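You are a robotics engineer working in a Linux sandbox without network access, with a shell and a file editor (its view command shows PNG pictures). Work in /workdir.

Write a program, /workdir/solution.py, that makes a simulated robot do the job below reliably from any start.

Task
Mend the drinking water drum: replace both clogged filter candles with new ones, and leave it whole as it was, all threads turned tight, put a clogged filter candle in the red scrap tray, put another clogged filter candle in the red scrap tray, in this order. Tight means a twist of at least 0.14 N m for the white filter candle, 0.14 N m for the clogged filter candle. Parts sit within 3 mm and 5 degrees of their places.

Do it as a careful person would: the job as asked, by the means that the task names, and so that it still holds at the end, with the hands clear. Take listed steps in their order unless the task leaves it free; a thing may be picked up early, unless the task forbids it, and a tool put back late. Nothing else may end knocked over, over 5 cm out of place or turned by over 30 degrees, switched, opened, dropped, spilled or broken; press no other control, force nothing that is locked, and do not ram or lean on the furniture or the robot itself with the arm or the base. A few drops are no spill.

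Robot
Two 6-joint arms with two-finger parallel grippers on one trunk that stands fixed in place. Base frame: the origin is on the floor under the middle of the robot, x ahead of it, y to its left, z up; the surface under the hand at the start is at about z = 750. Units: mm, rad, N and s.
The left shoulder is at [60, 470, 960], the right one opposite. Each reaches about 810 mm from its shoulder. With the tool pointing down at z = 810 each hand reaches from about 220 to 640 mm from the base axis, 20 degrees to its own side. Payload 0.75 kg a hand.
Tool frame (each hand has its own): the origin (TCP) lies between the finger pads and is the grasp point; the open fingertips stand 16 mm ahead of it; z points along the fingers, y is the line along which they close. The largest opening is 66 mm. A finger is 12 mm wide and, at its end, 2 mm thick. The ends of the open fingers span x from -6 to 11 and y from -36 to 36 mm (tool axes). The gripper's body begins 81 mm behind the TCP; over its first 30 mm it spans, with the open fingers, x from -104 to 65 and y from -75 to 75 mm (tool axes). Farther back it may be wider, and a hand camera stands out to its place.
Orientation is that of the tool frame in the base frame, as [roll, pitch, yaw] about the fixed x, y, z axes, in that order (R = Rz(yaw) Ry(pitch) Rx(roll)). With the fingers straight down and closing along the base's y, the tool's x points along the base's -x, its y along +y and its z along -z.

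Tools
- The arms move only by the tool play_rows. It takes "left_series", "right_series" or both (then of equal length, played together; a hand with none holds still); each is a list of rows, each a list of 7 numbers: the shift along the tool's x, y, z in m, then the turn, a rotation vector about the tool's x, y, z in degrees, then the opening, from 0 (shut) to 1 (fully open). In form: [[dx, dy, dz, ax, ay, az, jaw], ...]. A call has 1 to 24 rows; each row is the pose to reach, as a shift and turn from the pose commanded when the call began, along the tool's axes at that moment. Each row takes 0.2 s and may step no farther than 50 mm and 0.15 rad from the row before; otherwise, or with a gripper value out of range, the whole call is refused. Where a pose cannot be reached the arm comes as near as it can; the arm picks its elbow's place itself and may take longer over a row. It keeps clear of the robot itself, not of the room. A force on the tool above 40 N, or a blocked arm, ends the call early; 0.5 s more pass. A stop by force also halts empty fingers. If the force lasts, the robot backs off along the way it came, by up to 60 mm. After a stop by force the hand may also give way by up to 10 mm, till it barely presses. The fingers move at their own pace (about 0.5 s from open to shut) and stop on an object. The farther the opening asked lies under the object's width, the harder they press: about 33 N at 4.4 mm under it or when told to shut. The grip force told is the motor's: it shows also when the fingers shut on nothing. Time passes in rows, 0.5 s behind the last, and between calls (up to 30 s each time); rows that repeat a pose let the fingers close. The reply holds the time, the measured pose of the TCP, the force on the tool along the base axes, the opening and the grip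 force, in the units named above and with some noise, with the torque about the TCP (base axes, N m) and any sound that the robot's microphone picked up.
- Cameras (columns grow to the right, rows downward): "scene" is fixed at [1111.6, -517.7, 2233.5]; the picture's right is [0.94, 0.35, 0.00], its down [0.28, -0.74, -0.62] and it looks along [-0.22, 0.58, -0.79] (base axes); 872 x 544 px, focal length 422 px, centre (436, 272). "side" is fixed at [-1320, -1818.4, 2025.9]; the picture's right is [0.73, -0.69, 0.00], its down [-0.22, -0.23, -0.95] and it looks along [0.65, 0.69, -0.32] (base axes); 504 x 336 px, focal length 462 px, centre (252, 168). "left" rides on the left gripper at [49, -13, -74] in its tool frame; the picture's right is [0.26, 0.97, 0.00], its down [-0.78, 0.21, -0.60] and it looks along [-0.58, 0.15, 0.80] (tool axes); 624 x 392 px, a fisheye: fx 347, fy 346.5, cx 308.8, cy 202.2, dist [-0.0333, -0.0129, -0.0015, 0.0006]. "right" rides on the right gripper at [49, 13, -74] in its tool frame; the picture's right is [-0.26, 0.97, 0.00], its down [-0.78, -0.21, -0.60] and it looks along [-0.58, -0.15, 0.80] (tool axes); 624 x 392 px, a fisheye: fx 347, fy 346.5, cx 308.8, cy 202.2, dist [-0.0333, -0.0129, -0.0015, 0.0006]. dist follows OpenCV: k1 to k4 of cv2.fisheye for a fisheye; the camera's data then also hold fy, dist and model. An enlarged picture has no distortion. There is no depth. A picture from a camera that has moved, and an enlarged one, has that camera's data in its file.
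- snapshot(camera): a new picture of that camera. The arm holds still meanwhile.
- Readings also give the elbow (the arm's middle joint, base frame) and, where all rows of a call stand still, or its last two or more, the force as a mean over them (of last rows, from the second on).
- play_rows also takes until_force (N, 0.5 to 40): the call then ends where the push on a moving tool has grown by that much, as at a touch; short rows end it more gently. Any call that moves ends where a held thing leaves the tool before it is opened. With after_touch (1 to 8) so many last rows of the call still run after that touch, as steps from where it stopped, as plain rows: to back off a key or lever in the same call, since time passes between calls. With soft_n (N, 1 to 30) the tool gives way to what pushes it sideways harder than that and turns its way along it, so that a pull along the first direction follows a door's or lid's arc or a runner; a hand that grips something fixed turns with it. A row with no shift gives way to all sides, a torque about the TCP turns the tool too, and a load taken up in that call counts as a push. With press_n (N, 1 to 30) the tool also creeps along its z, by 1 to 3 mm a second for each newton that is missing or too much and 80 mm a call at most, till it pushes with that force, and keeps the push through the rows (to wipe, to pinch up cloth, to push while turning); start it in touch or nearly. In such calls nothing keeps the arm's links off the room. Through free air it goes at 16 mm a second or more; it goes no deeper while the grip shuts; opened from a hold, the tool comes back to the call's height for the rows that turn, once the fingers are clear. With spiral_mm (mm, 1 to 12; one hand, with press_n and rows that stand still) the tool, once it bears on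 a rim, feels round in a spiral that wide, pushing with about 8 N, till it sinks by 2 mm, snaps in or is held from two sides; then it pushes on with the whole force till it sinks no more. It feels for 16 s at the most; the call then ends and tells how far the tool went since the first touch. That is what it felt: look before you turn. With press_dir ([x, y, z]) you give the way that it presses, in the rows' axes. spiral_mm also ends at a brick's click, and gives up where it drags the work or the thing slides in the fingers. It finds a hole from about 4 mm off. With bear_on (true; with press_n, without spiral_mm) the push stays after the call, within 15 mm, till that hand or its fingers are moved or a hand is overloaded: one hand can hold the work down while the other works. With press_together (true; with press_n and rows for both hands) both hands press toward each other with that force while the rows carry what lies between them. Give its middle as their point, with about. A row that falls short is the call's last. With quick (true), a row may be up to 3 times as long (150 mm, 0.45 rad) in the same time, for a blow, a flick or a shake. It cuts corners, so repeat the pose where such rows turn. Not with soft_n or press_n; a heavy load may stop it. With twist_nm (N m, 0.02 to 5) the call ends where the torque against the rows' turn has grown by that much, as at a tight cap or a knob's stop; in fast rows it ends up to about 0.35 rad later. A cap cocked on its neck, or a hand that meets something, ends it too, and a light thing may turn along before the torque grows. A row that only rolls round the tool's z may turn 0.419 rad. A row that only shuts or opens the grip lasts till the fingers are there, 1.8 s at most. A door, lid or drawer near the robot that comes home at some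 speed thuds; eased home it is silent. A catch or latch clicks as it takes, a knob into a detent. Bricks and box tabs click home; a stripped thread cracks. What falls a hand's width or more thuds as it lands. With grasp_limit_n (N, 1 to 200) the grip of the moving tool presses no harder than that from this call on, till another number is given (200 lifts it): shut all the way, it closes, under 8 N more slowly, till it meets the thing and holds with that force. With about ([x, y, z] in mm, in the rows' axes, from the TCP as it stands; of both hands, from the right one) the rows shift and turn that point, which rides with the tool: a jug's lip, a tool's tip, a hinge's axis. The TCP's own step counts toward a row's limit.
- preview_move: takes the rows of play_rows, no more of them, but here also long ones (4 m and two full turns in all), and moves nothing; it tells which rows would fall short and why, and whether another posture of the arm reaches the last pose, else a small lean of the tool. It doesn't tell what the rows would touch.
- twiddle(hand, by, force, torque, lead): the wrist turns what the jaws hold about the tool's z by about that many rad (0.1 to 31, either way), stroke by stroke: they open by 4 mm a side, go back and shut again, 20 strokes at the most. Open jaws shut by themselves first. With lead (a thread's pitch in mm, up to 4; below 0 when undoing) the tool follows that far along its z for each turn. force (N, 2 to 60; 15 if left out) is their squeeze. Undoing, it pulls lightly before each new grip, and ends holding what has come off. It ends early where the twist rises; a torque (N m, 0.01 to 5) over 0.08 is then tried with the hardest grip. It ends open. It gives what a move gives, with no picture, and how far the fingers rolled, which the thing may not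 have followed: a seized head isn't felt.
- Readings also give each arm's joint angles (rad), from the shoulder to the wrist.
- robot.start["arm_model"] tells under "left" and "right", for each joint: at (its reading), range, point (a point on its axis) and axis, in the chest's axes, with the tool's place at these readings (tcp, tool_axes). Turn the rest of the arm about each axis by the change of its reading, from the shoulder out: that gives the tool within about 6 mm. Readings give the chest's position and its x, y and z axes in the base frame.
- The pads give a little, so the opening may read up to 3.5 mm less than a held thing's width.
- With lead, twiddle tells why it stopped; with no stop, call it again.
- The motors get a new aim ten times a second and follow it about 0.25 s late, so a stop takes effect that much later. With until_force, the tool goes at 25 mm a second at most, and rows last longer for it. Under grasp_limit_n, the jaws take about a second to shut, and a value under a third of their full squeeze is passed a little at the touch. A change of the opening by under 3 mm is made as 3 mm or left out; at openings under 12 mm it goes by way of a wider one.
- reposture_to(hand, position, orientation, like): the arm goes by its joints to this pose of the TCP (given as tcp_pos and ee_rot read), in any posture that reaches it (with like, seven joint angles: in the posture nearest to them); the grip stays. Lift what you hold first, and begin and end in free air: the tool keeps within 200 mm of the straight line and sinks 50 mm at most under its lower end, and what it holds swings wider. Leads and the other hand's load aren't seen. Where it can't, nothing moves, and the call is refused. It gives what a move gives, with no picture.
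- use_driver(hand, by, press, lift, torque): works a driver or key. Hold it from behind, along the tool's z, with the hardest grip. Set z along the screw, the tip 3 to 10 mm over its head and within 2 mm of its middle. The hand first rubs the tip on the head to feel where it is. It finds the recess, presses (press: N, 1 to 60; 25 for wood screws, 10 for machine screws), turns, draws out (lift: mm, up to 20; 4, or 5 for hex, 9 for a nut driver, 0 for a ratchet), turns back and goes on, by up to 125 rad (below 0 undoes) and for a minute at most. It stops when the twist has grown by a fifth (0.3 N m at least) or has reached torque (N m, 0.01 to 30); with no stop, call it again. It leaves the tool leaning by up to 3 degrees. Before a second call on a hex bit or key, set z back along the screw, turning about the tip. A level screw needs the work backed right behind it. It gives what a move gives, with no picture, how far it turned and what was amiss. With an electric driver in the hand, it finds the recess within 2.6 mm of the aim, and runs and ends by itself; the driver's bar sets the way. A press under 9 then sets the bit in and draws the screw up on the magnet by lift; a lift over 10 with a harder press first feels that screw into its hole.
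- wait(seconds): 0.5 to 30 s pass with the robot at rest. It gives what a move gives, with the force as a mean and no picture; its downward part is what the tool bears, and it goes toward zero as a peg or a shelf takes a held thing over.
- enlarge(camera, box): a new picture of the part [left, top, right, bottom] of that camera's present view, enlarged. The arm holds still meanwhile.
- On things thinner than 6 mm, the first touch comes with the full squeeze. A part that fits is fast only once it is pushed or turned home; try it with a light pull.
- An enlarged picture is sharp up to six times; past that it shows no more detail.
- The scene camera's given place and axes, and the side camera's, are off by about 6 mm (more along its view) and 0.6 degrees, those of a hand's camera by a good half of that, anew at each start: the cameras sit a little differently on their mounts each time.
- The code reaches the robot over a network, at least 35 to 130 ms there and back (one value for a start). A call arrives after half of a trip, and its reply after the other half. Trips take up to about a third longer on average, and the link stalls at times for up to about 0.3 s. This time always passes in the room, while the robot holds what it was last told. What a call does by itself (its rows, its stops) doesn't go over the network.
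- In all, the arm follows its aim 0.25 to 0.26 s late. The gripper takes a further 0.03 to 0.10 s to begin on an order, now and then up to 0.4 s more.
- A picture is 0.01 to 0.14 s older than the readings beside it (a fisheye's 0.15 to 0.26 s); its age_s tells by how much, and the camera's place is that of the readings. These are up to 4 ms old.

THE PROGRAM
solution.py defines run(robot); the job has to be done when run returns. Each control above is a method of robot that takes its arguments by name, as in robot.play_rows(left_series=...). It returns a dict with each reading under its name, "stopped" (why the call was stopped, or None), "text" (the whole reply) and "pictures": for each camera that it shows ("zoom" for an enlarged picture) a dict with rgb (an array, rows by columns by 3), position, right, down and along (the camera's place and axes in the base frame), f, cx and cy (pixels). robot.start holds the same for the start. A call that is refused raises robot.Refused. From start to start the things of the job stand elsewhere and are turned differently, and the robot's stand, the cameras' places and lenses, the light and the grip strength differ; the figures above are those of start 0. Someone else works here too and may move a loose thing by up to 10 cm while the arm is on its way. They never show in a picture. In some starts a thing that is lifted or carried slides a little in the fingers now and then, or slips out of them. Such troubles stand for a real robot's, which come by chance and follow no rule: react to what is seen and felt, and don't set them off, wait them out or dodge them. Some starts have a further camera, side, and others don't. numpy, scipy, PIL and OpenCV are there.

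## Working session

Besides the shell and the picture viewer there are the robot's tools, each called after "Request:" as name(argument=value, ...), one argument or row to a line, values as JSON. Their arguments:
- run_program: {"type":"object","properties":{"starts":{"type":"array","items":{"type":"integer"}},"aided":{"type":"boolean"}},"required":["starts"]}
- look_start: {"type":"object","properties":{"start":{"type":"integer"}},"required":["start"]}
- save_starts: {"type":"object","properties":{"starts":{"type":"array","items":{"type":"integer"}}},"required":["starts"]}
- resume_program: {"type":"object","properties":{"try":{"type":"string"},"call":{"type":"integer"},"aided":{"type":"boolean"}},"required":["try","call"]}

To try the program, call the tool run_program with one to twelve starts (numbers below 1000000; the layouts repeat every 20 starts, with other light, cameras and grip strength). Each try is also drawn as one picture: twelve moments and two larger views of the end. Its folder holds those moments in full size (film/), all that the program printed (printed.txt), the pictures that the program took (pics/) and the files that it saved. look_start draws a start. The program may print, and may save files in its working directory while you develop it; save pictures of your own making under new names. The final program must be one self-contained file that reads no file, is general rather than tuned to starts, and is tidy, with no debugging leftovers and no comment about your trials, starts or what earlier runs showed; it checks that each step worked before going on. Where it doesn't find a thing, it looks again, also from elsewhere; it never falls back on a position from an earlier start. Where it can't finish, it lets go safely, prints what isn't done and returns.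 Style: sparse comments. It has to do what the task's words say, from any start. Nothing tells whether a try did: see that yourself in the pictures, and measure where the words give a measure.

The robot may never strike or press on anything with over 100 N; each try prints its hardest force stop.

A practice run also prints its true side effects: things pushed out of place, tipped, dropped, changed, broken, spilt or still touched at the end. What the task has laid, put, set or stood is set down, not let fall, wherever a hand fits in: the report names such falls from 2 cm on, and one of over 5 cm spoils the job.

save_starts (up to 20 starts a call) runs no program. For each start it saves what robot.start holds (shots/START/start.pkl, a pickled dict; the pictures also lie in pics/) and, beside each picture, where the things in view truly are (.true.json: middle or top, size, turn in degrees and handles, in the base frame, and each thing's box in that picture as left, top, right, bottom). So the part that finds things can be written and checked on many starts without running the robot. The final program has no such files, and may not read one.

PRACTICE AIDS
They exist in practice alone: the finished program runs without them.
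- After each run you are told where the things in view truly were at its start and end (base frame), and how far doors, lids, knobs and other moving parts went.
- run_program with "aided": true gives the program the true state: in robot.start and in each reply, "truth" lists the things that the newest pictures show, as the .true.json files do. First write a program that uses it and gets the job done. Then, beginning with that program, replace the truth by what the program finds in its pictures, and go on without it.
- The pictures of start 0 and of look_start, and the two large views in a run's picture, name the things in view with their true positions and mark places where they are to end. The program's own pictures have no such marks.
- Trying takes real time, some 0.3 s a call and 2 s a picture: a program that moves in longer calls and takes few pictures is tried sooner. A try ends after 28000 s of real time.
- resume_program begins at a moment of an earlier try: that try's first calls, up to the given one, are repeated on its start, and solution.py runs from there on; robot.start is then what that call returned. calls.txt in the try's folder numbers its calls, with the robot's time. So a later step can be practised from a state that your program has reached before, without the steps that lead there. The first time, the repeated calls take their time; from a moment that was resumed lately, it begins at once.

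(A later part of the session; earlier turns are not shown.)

View /workdir/w/o.png

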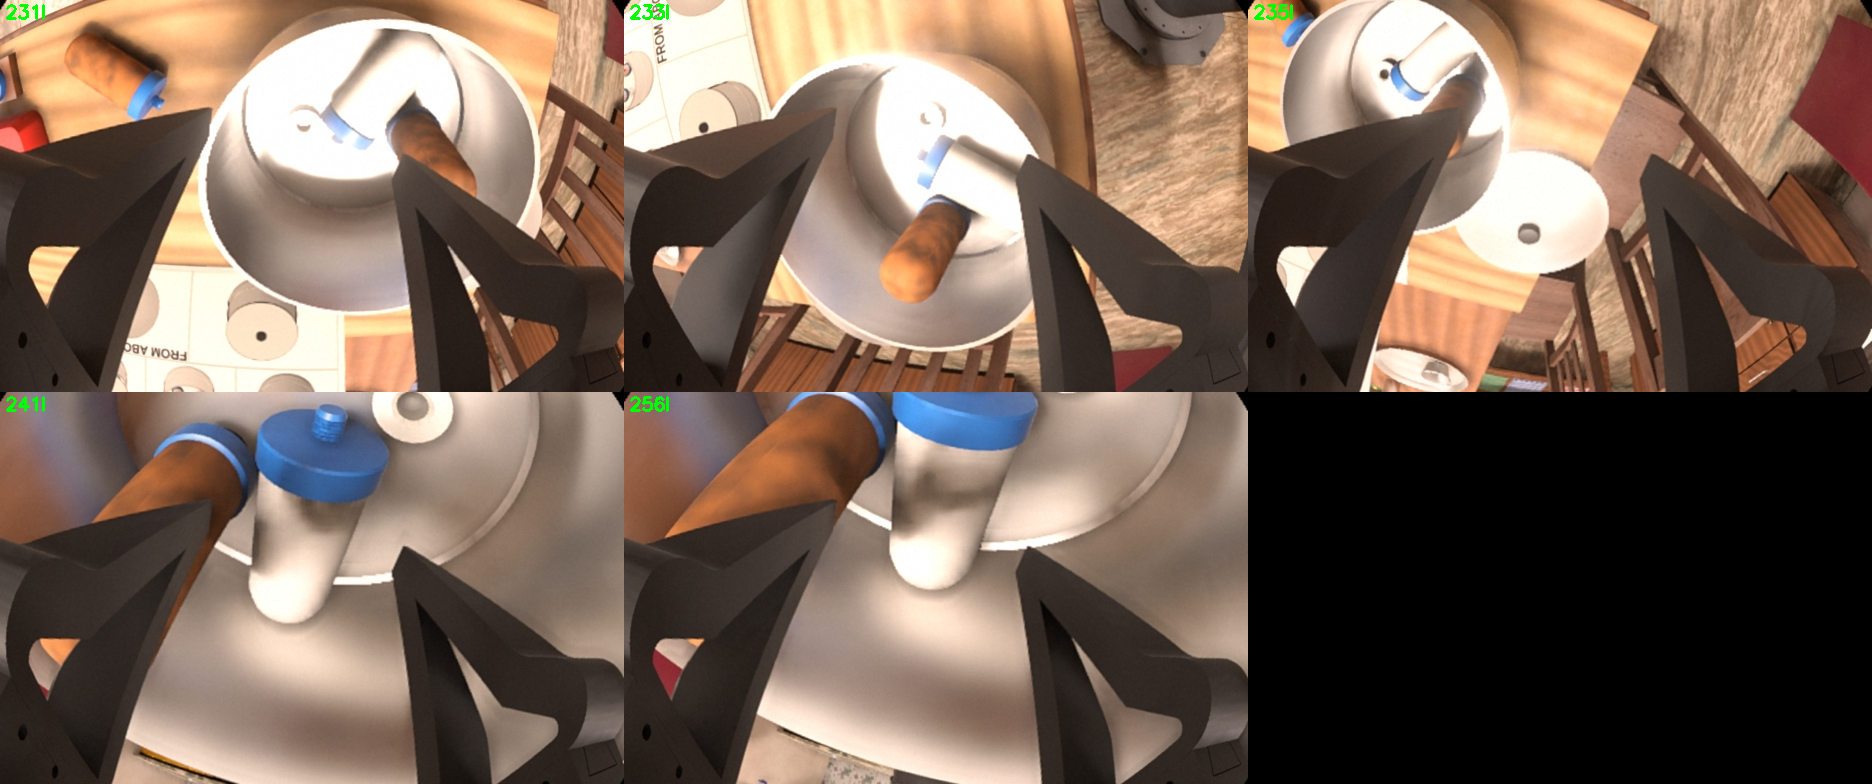

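```bash
cd /workdir && ls && wc -l src/*.py && cat build.sh
```

```text
build.sh
old
pics
runs
shots
solution.py
src
start0
w
   233 src/arm.py
    81 src/dev.py
   636 src/job.py
   140 src/kin.py
    17 src/m10.py
    14 src/m11.py
    40 src/m12.py
    24 src/m13.py
   104 src/m7.py
    21 src/m8.py
    12 src/m9.py
    21 src/main.py
   132 src/room.py
   171 src/survey.py
   256 src/things.py
   183 src/vision.py
  2085 total
#!/bin/bash
cd /workdir/src; cat kin.py things.py vision.py arm.py room.py survey.py job.py main.py > ../solution.py
if [ "$1" != final ]; then cat dev.py $( [ -n "$1" ] && echo $1.py ) >> ../solution.py; fi
```

```bash
cd /workdir && cat src/things.py
```

```text
BOARD = 759.0
PLAIN, BLUE, RED, KNOB, RIM = range(5)


def box_distance(points, low, high):
    d = np.maximum(low - points, points - high)
    return norm(np.maximum(d, 0), axis=1) + np.minimum(d.max(1), 0)


def tube_distance(points, inner, outer, height):
    return box_distance(np.c_[norm(points[:, :2], axis=1), points[:, 2]], (inner or -outer, 0), (outer, height))


def wedge(front, back, layers=2):
    """Layers of points between two rectangles, each given as x from, x to, y from, y to, and z."""
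    def span(a, b):
        return np.linspace(a, b, int((b - a) / 8) + 2)

    return np.array([(x, y, z) for *sides, z in np.linspace(front, back, layers)
                     for x in span(*sides[:2]) for y in span(*sides[2:])])


def stroke(points, along, outward, tint):
    """Rows of an outline: a point, the step to the next one, the way outward and the tint inside."""
    return np.c_[points, np.broadcast_to(along, points.shape), np.broadcast_to(outward, points.shape),
                 np.full(len(points), tint)]


def moved(T, outline):
    R = T[:3, :3].T
    return np.c_[apply(T, outline[:, :3]), outline[:, 3:6] @ R, outline[:, 6:9] @ R, outline[:, 9]]


def ring(z, r, tint=PLAIN, slope=(0, 1)):
    angles = np.linspace(0, 2 * np.pi, 240, endpoint=False)
    out = np.c_[np.cos(angles), np.sin(angles), 0 * angles]
    return stroke(r * out + z * Z, np.cross(Z, out) * r * angles[1], slope[0] * Z + slope[1] * out, tint)


def turned(profile, eye, tint=PLAIN):
    """The outline of a convex turned body with these corners (z, radius), as seen from the eye."""
    corners = np.array([(profile[0][0], 0), *profile, (profile[-1][0], 0)], float)
    normals = unit(np.diff(corners, axis=0)[:, ::-1] * (-1, 1))
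    parts = []
    for k, ((z, r), end) in enumerate(zip(corners[1:-1], corners[2:])):
        rim = ring(z, r, tint, normals[k] + normals[k + 1])
        facing = [np.sum(ring(z, r, tint, n)[:, 6:9] * (eye - rim[:, :3]), axis=1) > 0 for n in normals[k:k + 2]]
        parts.append(rim[facing[0] != facing[1]])
        nz, nr = normals[k + 1]
        cosine = (r * nr - nz * (eye[2] - z)) / (nr * norm(eye[:2]) + 1e-9)
        for sign in (1, -1) if abs(cosine) < 1 else ():
            out = heading(bearing(eye) + sign * np.arccos(cosine))
            line = np.linspace(r * out + z * Z, end[1] * out + end[0] * Z, int(norm(end - (z, r))) + 2)
            parts.append(stroke(line[1:], line[1] - line[0], nr * out + nz * Z, tint))
    return np.vstack(parts)


def behind(points, eye, low, high, radius):
    """Which points an upright cylinder hides."""
    d = eye - points
    a, b = np.sort(np.clip((np.array([[low], [high]]) - points[:, 2]) / (d[:, 2] + 1e-9), 0, 1), axis=0)
    t = np.clip(-np.sum(points[:, :2] * d[:, :2], axis=1) / (np.sum(d[:, :2] ** 2, axis=1) + 1e-9), a, b)
    return (b > a) & (norm(points[:, :2] + t[:, None] * d[:, :2], axis=1) < radius)


def loose(shift, turn, lift=None, spin=None):
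    """A spread of so many mm and degrees; along and about the upright they may differ."""
    return np.diag([shift, shift, shift if lift is None else lift, *rad([turn, turn, turn if spin is None else spin])])


class Thing:
    """Its distance, hides and outline work in its own frame T."""

    LEVELS, SPREAD = [BOARD], loose(4, 0.5, 1.5, 2)

    def __init__(self, T):
        self.T, self.lost, self.fallen = T, True, False

    @property
    def p(self):
        return self.T[:3, 3]

    @property
    def middle(self):
        return apply(self.T, self.MIDDLE)

    def hides(self, points, eye):
        return np.zeros(len(points), bool)

    def resting(self):
        """The nearest pose in which it stands level."""
        height = min(self.LEVELS, key=lambda z: abs(z - self.p[2]))
        return pose((*self.middle[:2], height), rot(bearing(self.T[:3, 0]) * Z))

    def guesses(self, view):
        steps = range(-210, 211, 70)
        return [pose((self.p[0] + x, self.p[1] + y, z), self.resting()[:3, :3])
                for x, y, z in itertools.product(steps, steps, self.LEVELS)]

    def admits(self, fit):
        return True


class Block(Thing):
    def __init__(self, T, low, high):
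        self.T, self.lost, self.low, self.high = T, False, low, high

    def distance(self, points):
        return box_distance(points, self.low, self.high)


class Candle(Thing):
    """Its frame lies on its top, with z toward the stem."""

    LENGTH, GRIP, MIDDLE, SPREAD = 127.0, 45.0, 60.0 * Z, loose(3, 2)
    THREAD, PITCH = 8 * np.pi, 1.75
    BODY = [(0.5, 5.0), (2.5, 14.2), (8.4, 20.9), (17.4, 23.5), (101.5, 23.5)]
    COLLAR = [(101.5, 25.9), (114.5, 25.9)]
    CORES = [(2.7, 9, 14.0), (8.6, 18, 20.7), (17.4, 101.5, 23.3), (102, 114, 25.4)]
    BALLS = np.array([(0, 0, 22, 24), (0, 0, 48, 24), (0, 0, 74, 24), (0, 0, 100, 25), (0, 0, 119, 8)])

    def __init__(self, new):
        super().__init__(np.eye(4))
        self.new, self.name = new, 'new candle' if new else 'clogged candle'
        self.undone = 0.0

    @staticmethod
    def at(middle, azimuth, lean):
        return backed(pose(middle, downward(azimuth, lean)), Candle.MIDDLE[2])

    def distance(self, points):
        return tube_distance(points - 15 * Z, 0, 9.5, self.LENGTH - 30) - 15

    def hides(self, points, eye):
        return np.any([behind(points, eye, *core) for core in self.CORES], axis=0)

    def outline(self, eye):
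        body, foot = turned(self.BODY, eye), ring(*self.BODY[-1], BLUE, (-1, -0.01))
        return np.vstack([body[body[:, 2] < 100.5], foot, turned(self.COLLAR, eye, BLUE)])

    def resting(self):
        return self.T

    def guesses(self, view):
        """Poses with the collar at a blue patch: standing or lying, and after a fall also propped up or in the drum."""
        ways = [(24, 0), (24, 90)]
        if self.fallen:
            ways += [(28, 65), (70, 115), (52, 0), (52, 20), (52, 40), (52, 65), (50, 90)]
        drums = [t for t in view.others if isinstance(t, Drum) and not t.lost]
        spots = [(p, lean) for height, lean in ways for p in view.blobs(BLUE, BOARD + height)
                 if all(drum.distance(apply(inv(drum.T), [p]))[0] > 8 for drum in drums)]
        return [self.T] * self.fallen + [backed(pose(p, downward(a, rad(lean))), 108) for p, lean in spots
                                         for a in rad(range(0, 360, 15) if lean else [0])]

    def has_colour(self, view, T):
        colours = view.sample(apply(T, np.outer(range(15, 80, 4), Z))[None])[0][0]
        red, _, blue = colours[np.argsort(-colours.sum(1))[:6]].mean(0) + 5
        return (np.log(red / blue) < 0.45) == self.new

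    def admits(self, fit):
        rivals = [t.T for t in fit.view.others if isinstance(t, Candle) and t is not self and not t.lost]
        rivals += [t.T @ T for t in fit.view.others if isinstance(t, Drum) and not t.lost for _, T in t.parts()]
        return (self.has_colour(fit.view, fit.T) and fit.share(BLUE) > 0.3
                and all(norm(apply(T, self.MIDDLE) - apply(fit.T, self.MIDDLE)) > 35 for T in rivals))


class Lid(Thing):
    name = 'lid'
    RADIUS, EDGE, GRIP, MIDDLE, LEVELS = 114.0, 11.2, 31.0, 10.0 * Z, [BOARD, BOARD + 150]
    SPREAD = loose(4, 1.5, 2, 2)
    HANDLE = [(31.9, 15.6), (42.4, 15.6), (43.9, 14.0)]
    BALLS = np.c_[ring(8, RADIUS - 8)[::10, :3], np.full(24, 8)]

    def distance(self, points):
        return np.minimum(tube_distance(points, 0, self.RADIUS, 22), tube_distance(points, 0, 16, 44))

    def hides(self, points, eye):
        return behind(points, eye, 0, self.EDGE - 1, self.RADIUS - 2) | behind(points, eye, 9, 20, 60)

    def outline(self, eye):
        return np.vstack([ring(self.EDGE, self.RADIUS), turned(self.HANDLE, eye, KNOB)])

    def admits(self, fit):
        return fit.share(KNOB) > 0.4


class Drum(Thing):
    name = 'drum'
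    RADIUS, BORE, HEIGHT, FLOOR, GRIP, MIDDLE = 113.3, 108.5, 158.0, 26.0, Candle.GRIP, 158.0 * Z

    def __init__(self, T, candles):
        super().__init__(T)
        self.candles = list(candles)

    def seat(self, k):
        """The pose of the candle in a socket; for an empty one, of a candle that is screwed home."""
        candle = self.candles[k]
        rise = np.clip(candle.undone, 0, candle.THREAD) / (2 * np.pi) * candle.PITCH if candle else 0
        return pose((100 * k - 50, 0, 153.5 + rise), downward(0))

    def parts(self):
        return [(candle, self.seat(k)) for k, candle in enumerate(self.candles) if candle]

    def distance(self, points, wall=RADIUS):
        return np.min([tube_distance(points, self.BORE, wall, self.HEIGHT),
                       tube_distance(points, 0, self.RADIUS, self.FLOOR),
                       *(candle.distance(apply(inv(T), points)) for candle, T in self.parts())], axis=0)

    def hides(self, points, eye):
        d = eye - points
        mouth = points + d * ((self.HEIGHT - points[:, 2]) / d[:, 2])[:, None]
        inside = norm(points[:, :2], axis=1) < self.BORE - 1
        hidden = np.where(inside, (points[:, 2] < self.HEIGHT) & (norm(mouth[:, :2], axis=1) > self.BORE - 1),
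                          behind(points, eye, 0, self.HEIGHT - 0.5, self.RADIUS))
        for candle, T in self.parts():
            hidden |= candle.hides(apply(inv(T), points), apply(inv(T), eye))
        return hidden

    def outline(self, eye):
        candles = [moved(T, candle.outline(apply(inv(T), eye))) for candle, T in self.parts()]
        return np.vstack([ring(self.HEIGHT, self.RADIUS, RIM), ring(self.HEIGHT, self.BORE, RIM), *candles])

    def guesses(self, view):
        places = view.scan(self, super().guesses(view))[:2]
        alike = all(self.candles) and self.candles[0].new == self.candles[1].new
        return [T @ pose(R=rot(a * Z)) for T in places for a in rad(np.arange(-84, 90 if alike else 276, 6))]

    def admits(self, fit):
        return fit.share(PLAIN) > 0.38 and all(candle.has_colour(fit.view, fit.T @ T) for candle, T in self.parts())


class Tray(Thing):
    name = 'red scrap tray'
    HALF, HEIGHT, FLOOR, MIDDLE = np.array([84.4, 108.3]), 55.0, 4.0, 55.0 * Z

    def distance(self, points):
        wall = abs(box_distance(points[:, :2], 2 - self.HALF, self.HALF - 2)) - 2
        return box_distance(np.c_[wall, points[:, 2]], (-200, -200), (0, self.HEIGHT))

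    def contains(self, point):
        return (abs(apply(inv(self.resting()), point)) < [*(self.HALF - 15), 48]).all()

    def outline(self, eye):
        parts = []
        for out in (X, Y, -X, -Y):
            along, side = np.cross(Z, out), out * np.r_[self.HALF, 0]
            half = abs(along[:2]) @ self.HALF - 22
            height, outward = (3, out - Z) if (eye - side) @ out > 0 else (self.HEIGHT, out + Z)
            parts.append(stroke(side + height * Z + np.outer(np.arange(-half, half), along), along, outward, RED))
        return np.vstack(parts)

    def guesses(self, view):
        spots = view.blobs(RED, BOARD + 30)[:3]
        return super().guesses(view) + [pose(p - 30 * Z, rot(a * Z)) for p in spots for a in rad(range(-90, 90, 10))]
```

```bash
cd /workdir && cat src/kin.py src/vision.py
```

```text
"""Replaces the two clogged filter candles of a water drum, and puts them in the scrap tray.

Things are found by fitting their outlines to the pictures of the hand cameras. The left hand works on the drum,
the right one at the candle holder and the tray. Poses are 4 x 4 matrices in the base frame, in mm and rad.
"""
import contextlib
import itertools

import cv2
import numpy as np
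from scipy.ndimage import gaussian_filter1d
from scipy.spatial.transform import Rotation

X, Y, Z = np.eye(3)
norm = np.linalg.norm
rad = np.radians


class Trouble(Exception):
    pass


class OutOfReach(Trouble):
    pass


def unit(v):
    v = np.asarray(v, float)
    return v / (norm(v, axis=-1, keepdims=True) + 1e-12)


def rot(v):
    return cv2.Rodrigues(np.asarray(v, float))[0]


def rotvec(R):
    return Rotation.from_matrix(R[:3, :3]).as_rotvec()


def pose(p=(0, 0, 0), R=np.eye(3)):
    T = np.eye(4)
    T[:3, :3], T[:3, 3] = R, p
    return T


def inv(T):
    return pose(-T[:3, :3].T @ T[:3, 3], T[:3, :3].T)


def apply(T, points):
    return np.asarray(points, float) @ T[:3, :3].T + T[:3, 3]


def gap(A, B):
    """Shift and turn that take pose A to pose B, in base axes."""
    return np.r_[B[:3, 3] - A[:3, 3], rotvec(B[:3, :3] @ A[:3, :3].T)]


def nudged(T, d):
    return pose(T[:3, 3] + d[:3], rot(d[3:]) @ T[:3, :3])


def shifted(T, d):
    return pose(T[:3, 3] + d, T[:3, :3])


def backed(T, distance):
    return shifted(T, -distance * T[:3, 2])


def heading(angle):
    return np.array([np.cos(angle), np.sin(angle), 0.0])


def bearing(v):
    return np.arctan2(v[1], v[0])


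def downward(azimuth, lean=0.0, roll=0.0):
    """Axes with z down, leant out toward the azimuth; at roll 0, x lies on the near side."""
    return rot(azimuth * Z) @ rot((np.pi - lean) * Y) @ rot(roll * Z)


def search(cost, low, high, dice):
    """Some of the cheapest points within bounds, by a random search that narrows."""
    best = sorted(dice.uniform(low, high, (2500, len(low))), key=cost)[:12]
    for spread in (8, 5, 3, 2):
        tries = np.clip(dice.normal(best, spread, (12, *np.shape(best))), low, high)
        best = sorted([*best, *np.vstack(tries)], key=cost)[:12]
    return best


class Chain:
    """An arm's kinematics: waist, shoulder, elbow and a wrist whose three axes meet."""

    def __init__(self, start, side):
        model = start['arm_model'][side]
        self.live = [i for i, a in enumerate(model['axis']) if norm(a) > 0.5]
        self.limits = np.array(model['range'])[self.live].T
        upright, axes, points = np.eye(4), [], []
        for i in self.live:
            axis, point = unit(model['axis'][i]), np.array(model['point'][i])
            axes.append(upright[:3, :3] @ axis)
            points.append(apply(upright, point))
            turn = rot(-model['at'][i] * axis)
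            upright = upright @ pose(point - turn @ point, turn)
        self.sign = np.sign(np.sum(axes, axis=1))
        self.shoulder = points[1] + start['chest position']
        upper = points[2] - points[1]
        self.crank = np.arctan2(upper[0], upper[2])
        self.links = norm(upper), norm(points[4] - points[2]), norm(apply(upright, model['tcp']) - points[4])

    def frames(self, q):
        """Poses of the elbow, the wrist and the tool."""
        a = q * self.sign
        R = rot(a[0] * Z) @ rot((a[1] + self.crank) * Y)
        elbow = pose(self.shoulder + self.links[0] * R[:, 2], R @ rot((a[2] - self.crank) * Y))
        wrist = elbow @ pose(self.links[1] * Z, rot(a[3] * Z) @ rot(a[4] * Y))
        return elbow, wrist, wrist @ pose(self.links[2] * Z, rot(a[5] * Z))

    def fk(self, q):
        return self.frames(q)[2]

    def stretch(self, T):
        """How many mm the wrist could go farther out."""
        return sum(self.links[:2]) - norm(backed(T, self.links[2])[:3, 3] - self.shoulder)

    def ik(self, T):
        """The posture with the elbow up and the wrist bent down that gives a pose, or None."""
        upper, fore, hand = self.links
        d = backed(T, hand)[:3, 3] - self.shoulder
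        span = norm(d)
        if not 100 < span < upper + fore:
            return None
        rise = np.arccos((upper ** 2 + span ** 2 - fore ** 2) / (2 * upper * span))
        bend = np.arccos((span ** 2 - upper ** 2 - fore ** 2) / (2 * upper * fore))
        a = [bearing(d), np.arccos(d[2] / span) - rise - self.crank, bend + self.crank]
        M = (rot(a[0] * Z) @ rot((a[1] + a[2]) * Y)).T @ T[:3, :3]
        a += [bearing(M[:, 2]), np.arccos(np.clip(M[2, 2], -1, 1)), np.arctan2(M[2, 1], -M[2, 0])]
        return self.sign * a


def camera_pose(picture):
    axes = np.c_[picture['right'], picture['down'], picture['along']]
    return pose(picture['position'], Rotation.from_matrix(axes).as_matrix())


class View:
    """A picture, the place that it was taken from, and what is in the way."""

    def __init__(self, picture, T, screens=(), others=()):
        self.lens, self.T, self.others = picture, T, others
        self.rgb = cv2.GaussianBlur(picture['rgb'].astype(np.float32), (0, 0), 0.9)
        self.open = np.pad(np.ones(np.subtract(self.rgb.shape[:2], 8), np.uint8), 4)
        for points in screens:
            cv2.fillConvexPoly(self.open, cv2.convexHull(self.pixels(points).astype(np.int32)), 0)

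    @property
    def eye(self):
        return self.T[:3, 3]

    def bend(self, angle):
        """How far from the picture's centre a ray falls, in focal lengths."""
        if self.lens.get('model') != 'fisheye':
            return np.tan(np.minimum(angle, 1.5))
        return angle * np.polyval([*self.lens['dist'][::-1], 1], np.minimum(angle, 1.3) ** 2)

    def pixels(self, points):
        p, lens = apply(inv(self.T), points), self.lens
        r = norm(p[..., :2], axis=-1, keepdims=True) + 1e-9
        spot = p[..., :2] / r * self.bend(np.arctan2(r, p[..., 2:]))
        return spot * (lens['f'], lens.get('fy', lens['f'])) + (lens['cx'], lens['cy'])

    def rays(self, pixels):
        lens, angles = self.lens, np.linspace(0, 1.3, 200)
        spot = (np.asarray(pixels, float) - (lens['cx'], lens['cy'])) / (lens['f'], lens.get('fy', lens['f']))
        angle = np.interp(norm(spot, axis=-1, keepdims=True), self.bend(angles), angles)
        return np.concatenate([unit(spot) * np.sin(angle), np.cos(angle)], axis=-1) @ self.T[:3, :3].T

    def sample(self, points):
        """The colours at a grid of points, and which of them are in sight."""
        at = self.pixels(points).astype(np.float32)
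        return (cv2.remap(self.rgb, at, None, cv2.INTER_LINEAR, borderMode=cv2.BORDER_REPLICATE),
                cv2.remap(self.open, at, None, cv2.INTER_NEAREST) > 0)

    def spot(self, pixel, height):
        ray = self.rays(pixel)
        return self.eye + ray * (height - self.eye[2]) / min(ray[2], -0.1)

    def blobs(self, tint, height):
        """Where the largest patches of a tint lie, if they are at this height."""
        mask = (tinted(self.rgb, tint) > 0.5) * self.open
        _, _, stats, centres = cv2.connectedComponentsWithStats(cv2.dilate(mask, np.ones((7, 7))))
        return [self.spot(centres[k], height) for k in np.argsort(-stats[:, 4])[:8] if k and stats[k, 4] > 90]

    def outline(self, thing, T, whole=False):
        """Evenly spread points of a thing's outline in sight, a pixel's step outward at each, and the tints."""
        eye = apply(inv(T), self.eye)
        rows = thing.outline(eye)
        rows = moved(T, rows[~thing.hides(rows[:, :3], eye)])
        for other in () if whole else self.others:
            if other is not thing and not other.lost:
                back = inv(other.T)
                rows = rows[~other.hides(apply(back, rows[:, :3]), apply(back, self.eye))]
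        ray = rows[:, :3] - self.eye
        pixel = norm(ray, axis=1, keepdims=True) / self.lens['f']
        across = np.cross(rows[:, 3:6], unit(ray)) / pixel
        keep = np.diff(np.floor(np.cumsum(norm(across, axis=1)) / 5), prepend=0) > 0
        keep &= whole | self.sample(np.r_[rows[:, :3], [self.eye]][None])[1][0, :-1]
        across = unit(across) * np.sign(np.sum(across * rows[:, 6:9], axis=1, keepdims=True)) * pixel
        return rows[keep, :3], across[keep], rows[keep, 9]

    def edges(self, points, steps, tints, reach):
        """How clear an edge there is at each pixel across an outline, and its exact place."""
        s = np.arange(-reach - 3, reach + 4)
        aside = unit(np.cross(steps, points - self.eye)) * norm(steps, axis=1, keepdims=True)
        lines = points[:, None] + s[:, None] * steps[:, None]
        (a, _), (b, seen), (c, _) = (self.sample(lines + k * aside[:, None]) for k in (-1.5, 0, 1.5))
        line = (a + b + c) / 3
        slope = norm(line[:, 4:-2] - line[:, 2:-4], axis=2)
        skew = norm(a - c, axis=2)[:, 3:-3] * 2 / 3
        contrast = np.maximum(slope - skew, 0) / (line[:, 3:-3].mean(2) + 70)
        clear = contrast ** 2 / (contrast ** 2 + 0.06 ** 2) * seen[:, 3:-3]
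        for tint in (BLUE, RED):
            shade = tinted(line, tint)
            rise = np.maximum(shade[:, 1:-5], shade[:, :-6]) - np.minimum(shade[:, 5:-1], shade[:, 6:])
            clear[tints == tint] *= np.clip(0.3 + rise * 1.5, 0.3, 1)[tints == tint]
        before, after = np.roll(slope, 1, axis=1), np.roll(slope, -1, axis=1)
        clear[(slope <= before) | (slope < after)] = 0
        clear[:, [0, -1]] = 0
        return clear, s[3:-3] + np.clip((before - after) / (2 * (before + after - 2 * slope) - 1e-6), -0.5, 0.5)

    def match(self, thing, T, spread):
        """Fits a thing's outline near a pose; the columns of spread are its likely errors."""
        middle = pose(thing.MIDDLE)
        prior, x, fit = T @ middle, np.zeros(spread.shape[1]), Fit(self, thing, T)
        for widths in ((5, 3, 2, 1.3), (3, 2, 1.3), (1.3, 1)):
            points, steps, tints = self.outline(thing, fit.T)
            if len(points) < 12:
                return Fit(self, thing, T)
            normals = steps / np.sum(steps ** 2, axis=1, keepdims=True)
            J = np.c_[normals, np.cross(points - apply(fit.T, thing.MIDDLE), normals)]
            A, rows = J @ spread, np.arange(len(points))
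            reach = int(np.clip(3 * norm(A, axis=1).max(), 10, 70)) if widths[0] == 5 else 12
            clear, place = self.edges(points, steps, tints, reach)
            tries = np.random.default_rng(0).normal(size=(2000 if widths[0] == 5 else 1, len(x))) * 1.3
            tries[0] = 0
            for width in widths:
                mass, pull = gaussian_filter1d([clear, clear * place], width, mode='constant') * width * 2.5
                for _ in range(3):
                    at = np.clip(np.rint(tries @ A.T).astype(int) + reach, 0, 2 * reach)
                    score = np.minimum(mass[rows, at], 1).sum(1) - np.sum((x + tries) ** 2, axis=1)
                    best = np.argsort(-score)[:60]
                    m, p = mass[rows, at[best]] + 1e-9, pull[rows, at[best]]
                    weight = m / (m + 0.3) / 2
                    H = (A.T * weight[:, None]) @ A + np.eye(len(x))
                    tries = np.linalg.solve(H, ((weight * p / m) @ A - x)[..., None])[..., 0]
            x = x + tries[0]
            glare = self.sample(points[:, None] + [[-3], [0], [3]] * steps[:, None])[0].min((1, 2)) > 243
            marks = np.c_[np.minimum(m[0] * 1.2, 1), 1 - 0.6 * glare, tints]
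            fit = Fit(self, thing, nudged(prior, spread @ x) @ inv(middle), J.T * weight[0] @ J, marks)
        return fit

    def track(self, thing, T, spread):
        """A fit near a pose, or farther off where that is clearly better."""
        fit = self.match(thing, T, spread)
        if fit.support < 0.72:
            far = self.match(thing, self.match(thing, T, 3 * spread).T, spread)
            if far.support > fit.support + 0.08:
                return far
        return fit

    def scan(self, thing, guesses, radius=40):
        """The likeliest poses of a thing within a level shift of some guesses."""
        slopes = cv2.Sobel(self.rgb, -1, 1, 0) + 1j * cv2.Sobel(self.rgb, -1, 0, 1)
        faint = 0.2 * (self.rgb.mean(2) + 70)
        grain = np.sum(slopes ** 2, 2) / (np.sum(abs(slopes) ** 2, 2) + faint ** 2) * self.open
        grain = cv2.GaussianBlur(np.dstack([grain.real, grain.imag]).astype(np.float32), (0, 0), 2.5)
        found = []
        for T in guesses:
            points, steps, _ = self.outline(thing, T, whole=True)
            if len(points) < 12:
                continue
            points, steps = (v[::len(points) // 50 + 1] for v in (points, steps))
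            across = (self.pixels(points + steps) - self.pixels(points)) @ (1, 1j)
            step = max(norm(steps, axis=1).mean() * 4, radius / 20)
            line = np.arange(-radius, radius + step, step)
            shifts = np.array(list(itertools.product(line, line, [0])))
            seen = cv2.remap(grain, self.pixels(points + shifts[:, None]).astype(np.float32), None, cv2.INTER_LINEAR)
            score = np.mean((seen @ (1, 1j) * np.exp(-2j * np.angle(across))).real, axis=1)
            found.append((score.max(), shifted(T, shifts[score.argmax()])))
        best = []
        for _, T in sorted(found, key=lambda f: -f[0]):
            if len(best) < 8 and all(norm(gap(T, B) * [1, 1, 0.3, 60, 60, 60]) > 15 for B in best):
                best.append(T)
        return best

    def find(self, thing, guesses, radius=40):
        """The best fit of a thing around some guesses, or None."""
        fits = [self.match(thing, T, loose(6, 3)) for T in self.scan(thing, guesses, radius)]
        fits = [fit for fit in fits if fit.sure and thing.admits(fit)]
        return max(fits, key=lambda fit: fit.hits.sum() * fit.support, default=None)


class Fit:
    """A thing's pose in a view, with marks for its outline's points: the edge found, the edge due, the tint."""

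    def __init__(self, view, thing, T, information=np.zeros((6, 6)), marks=np.zeros((0, 3))):
        self.view, self.thing, self.T, self.information = view, thing, T, information
        self.hits, self.due, self.tints = marks.T
        self.support = self.hits.sum() / (self.due.sum() + 8)
        self.sure = self.support > 0.5

    def share(self, tint):
        return self.hits[self.tints == tint].sum() / (self.due[self.tints == tint].sum() + 2)


def tinted(rgb, tint):
    """How surely colours are of a tint, from 0 to 1."""
    r, g, b = np.moveaxis(np.log(rgb + 25), -1, 0)
    if tint == BLUE:
        return np.clip((b - r - 0.15) / 0.3, 0, 1)
    return np.clip((r - g - 1.5 * np.maximum(g - b, 0) - 0.15) / 0.3, 0, 1)
```

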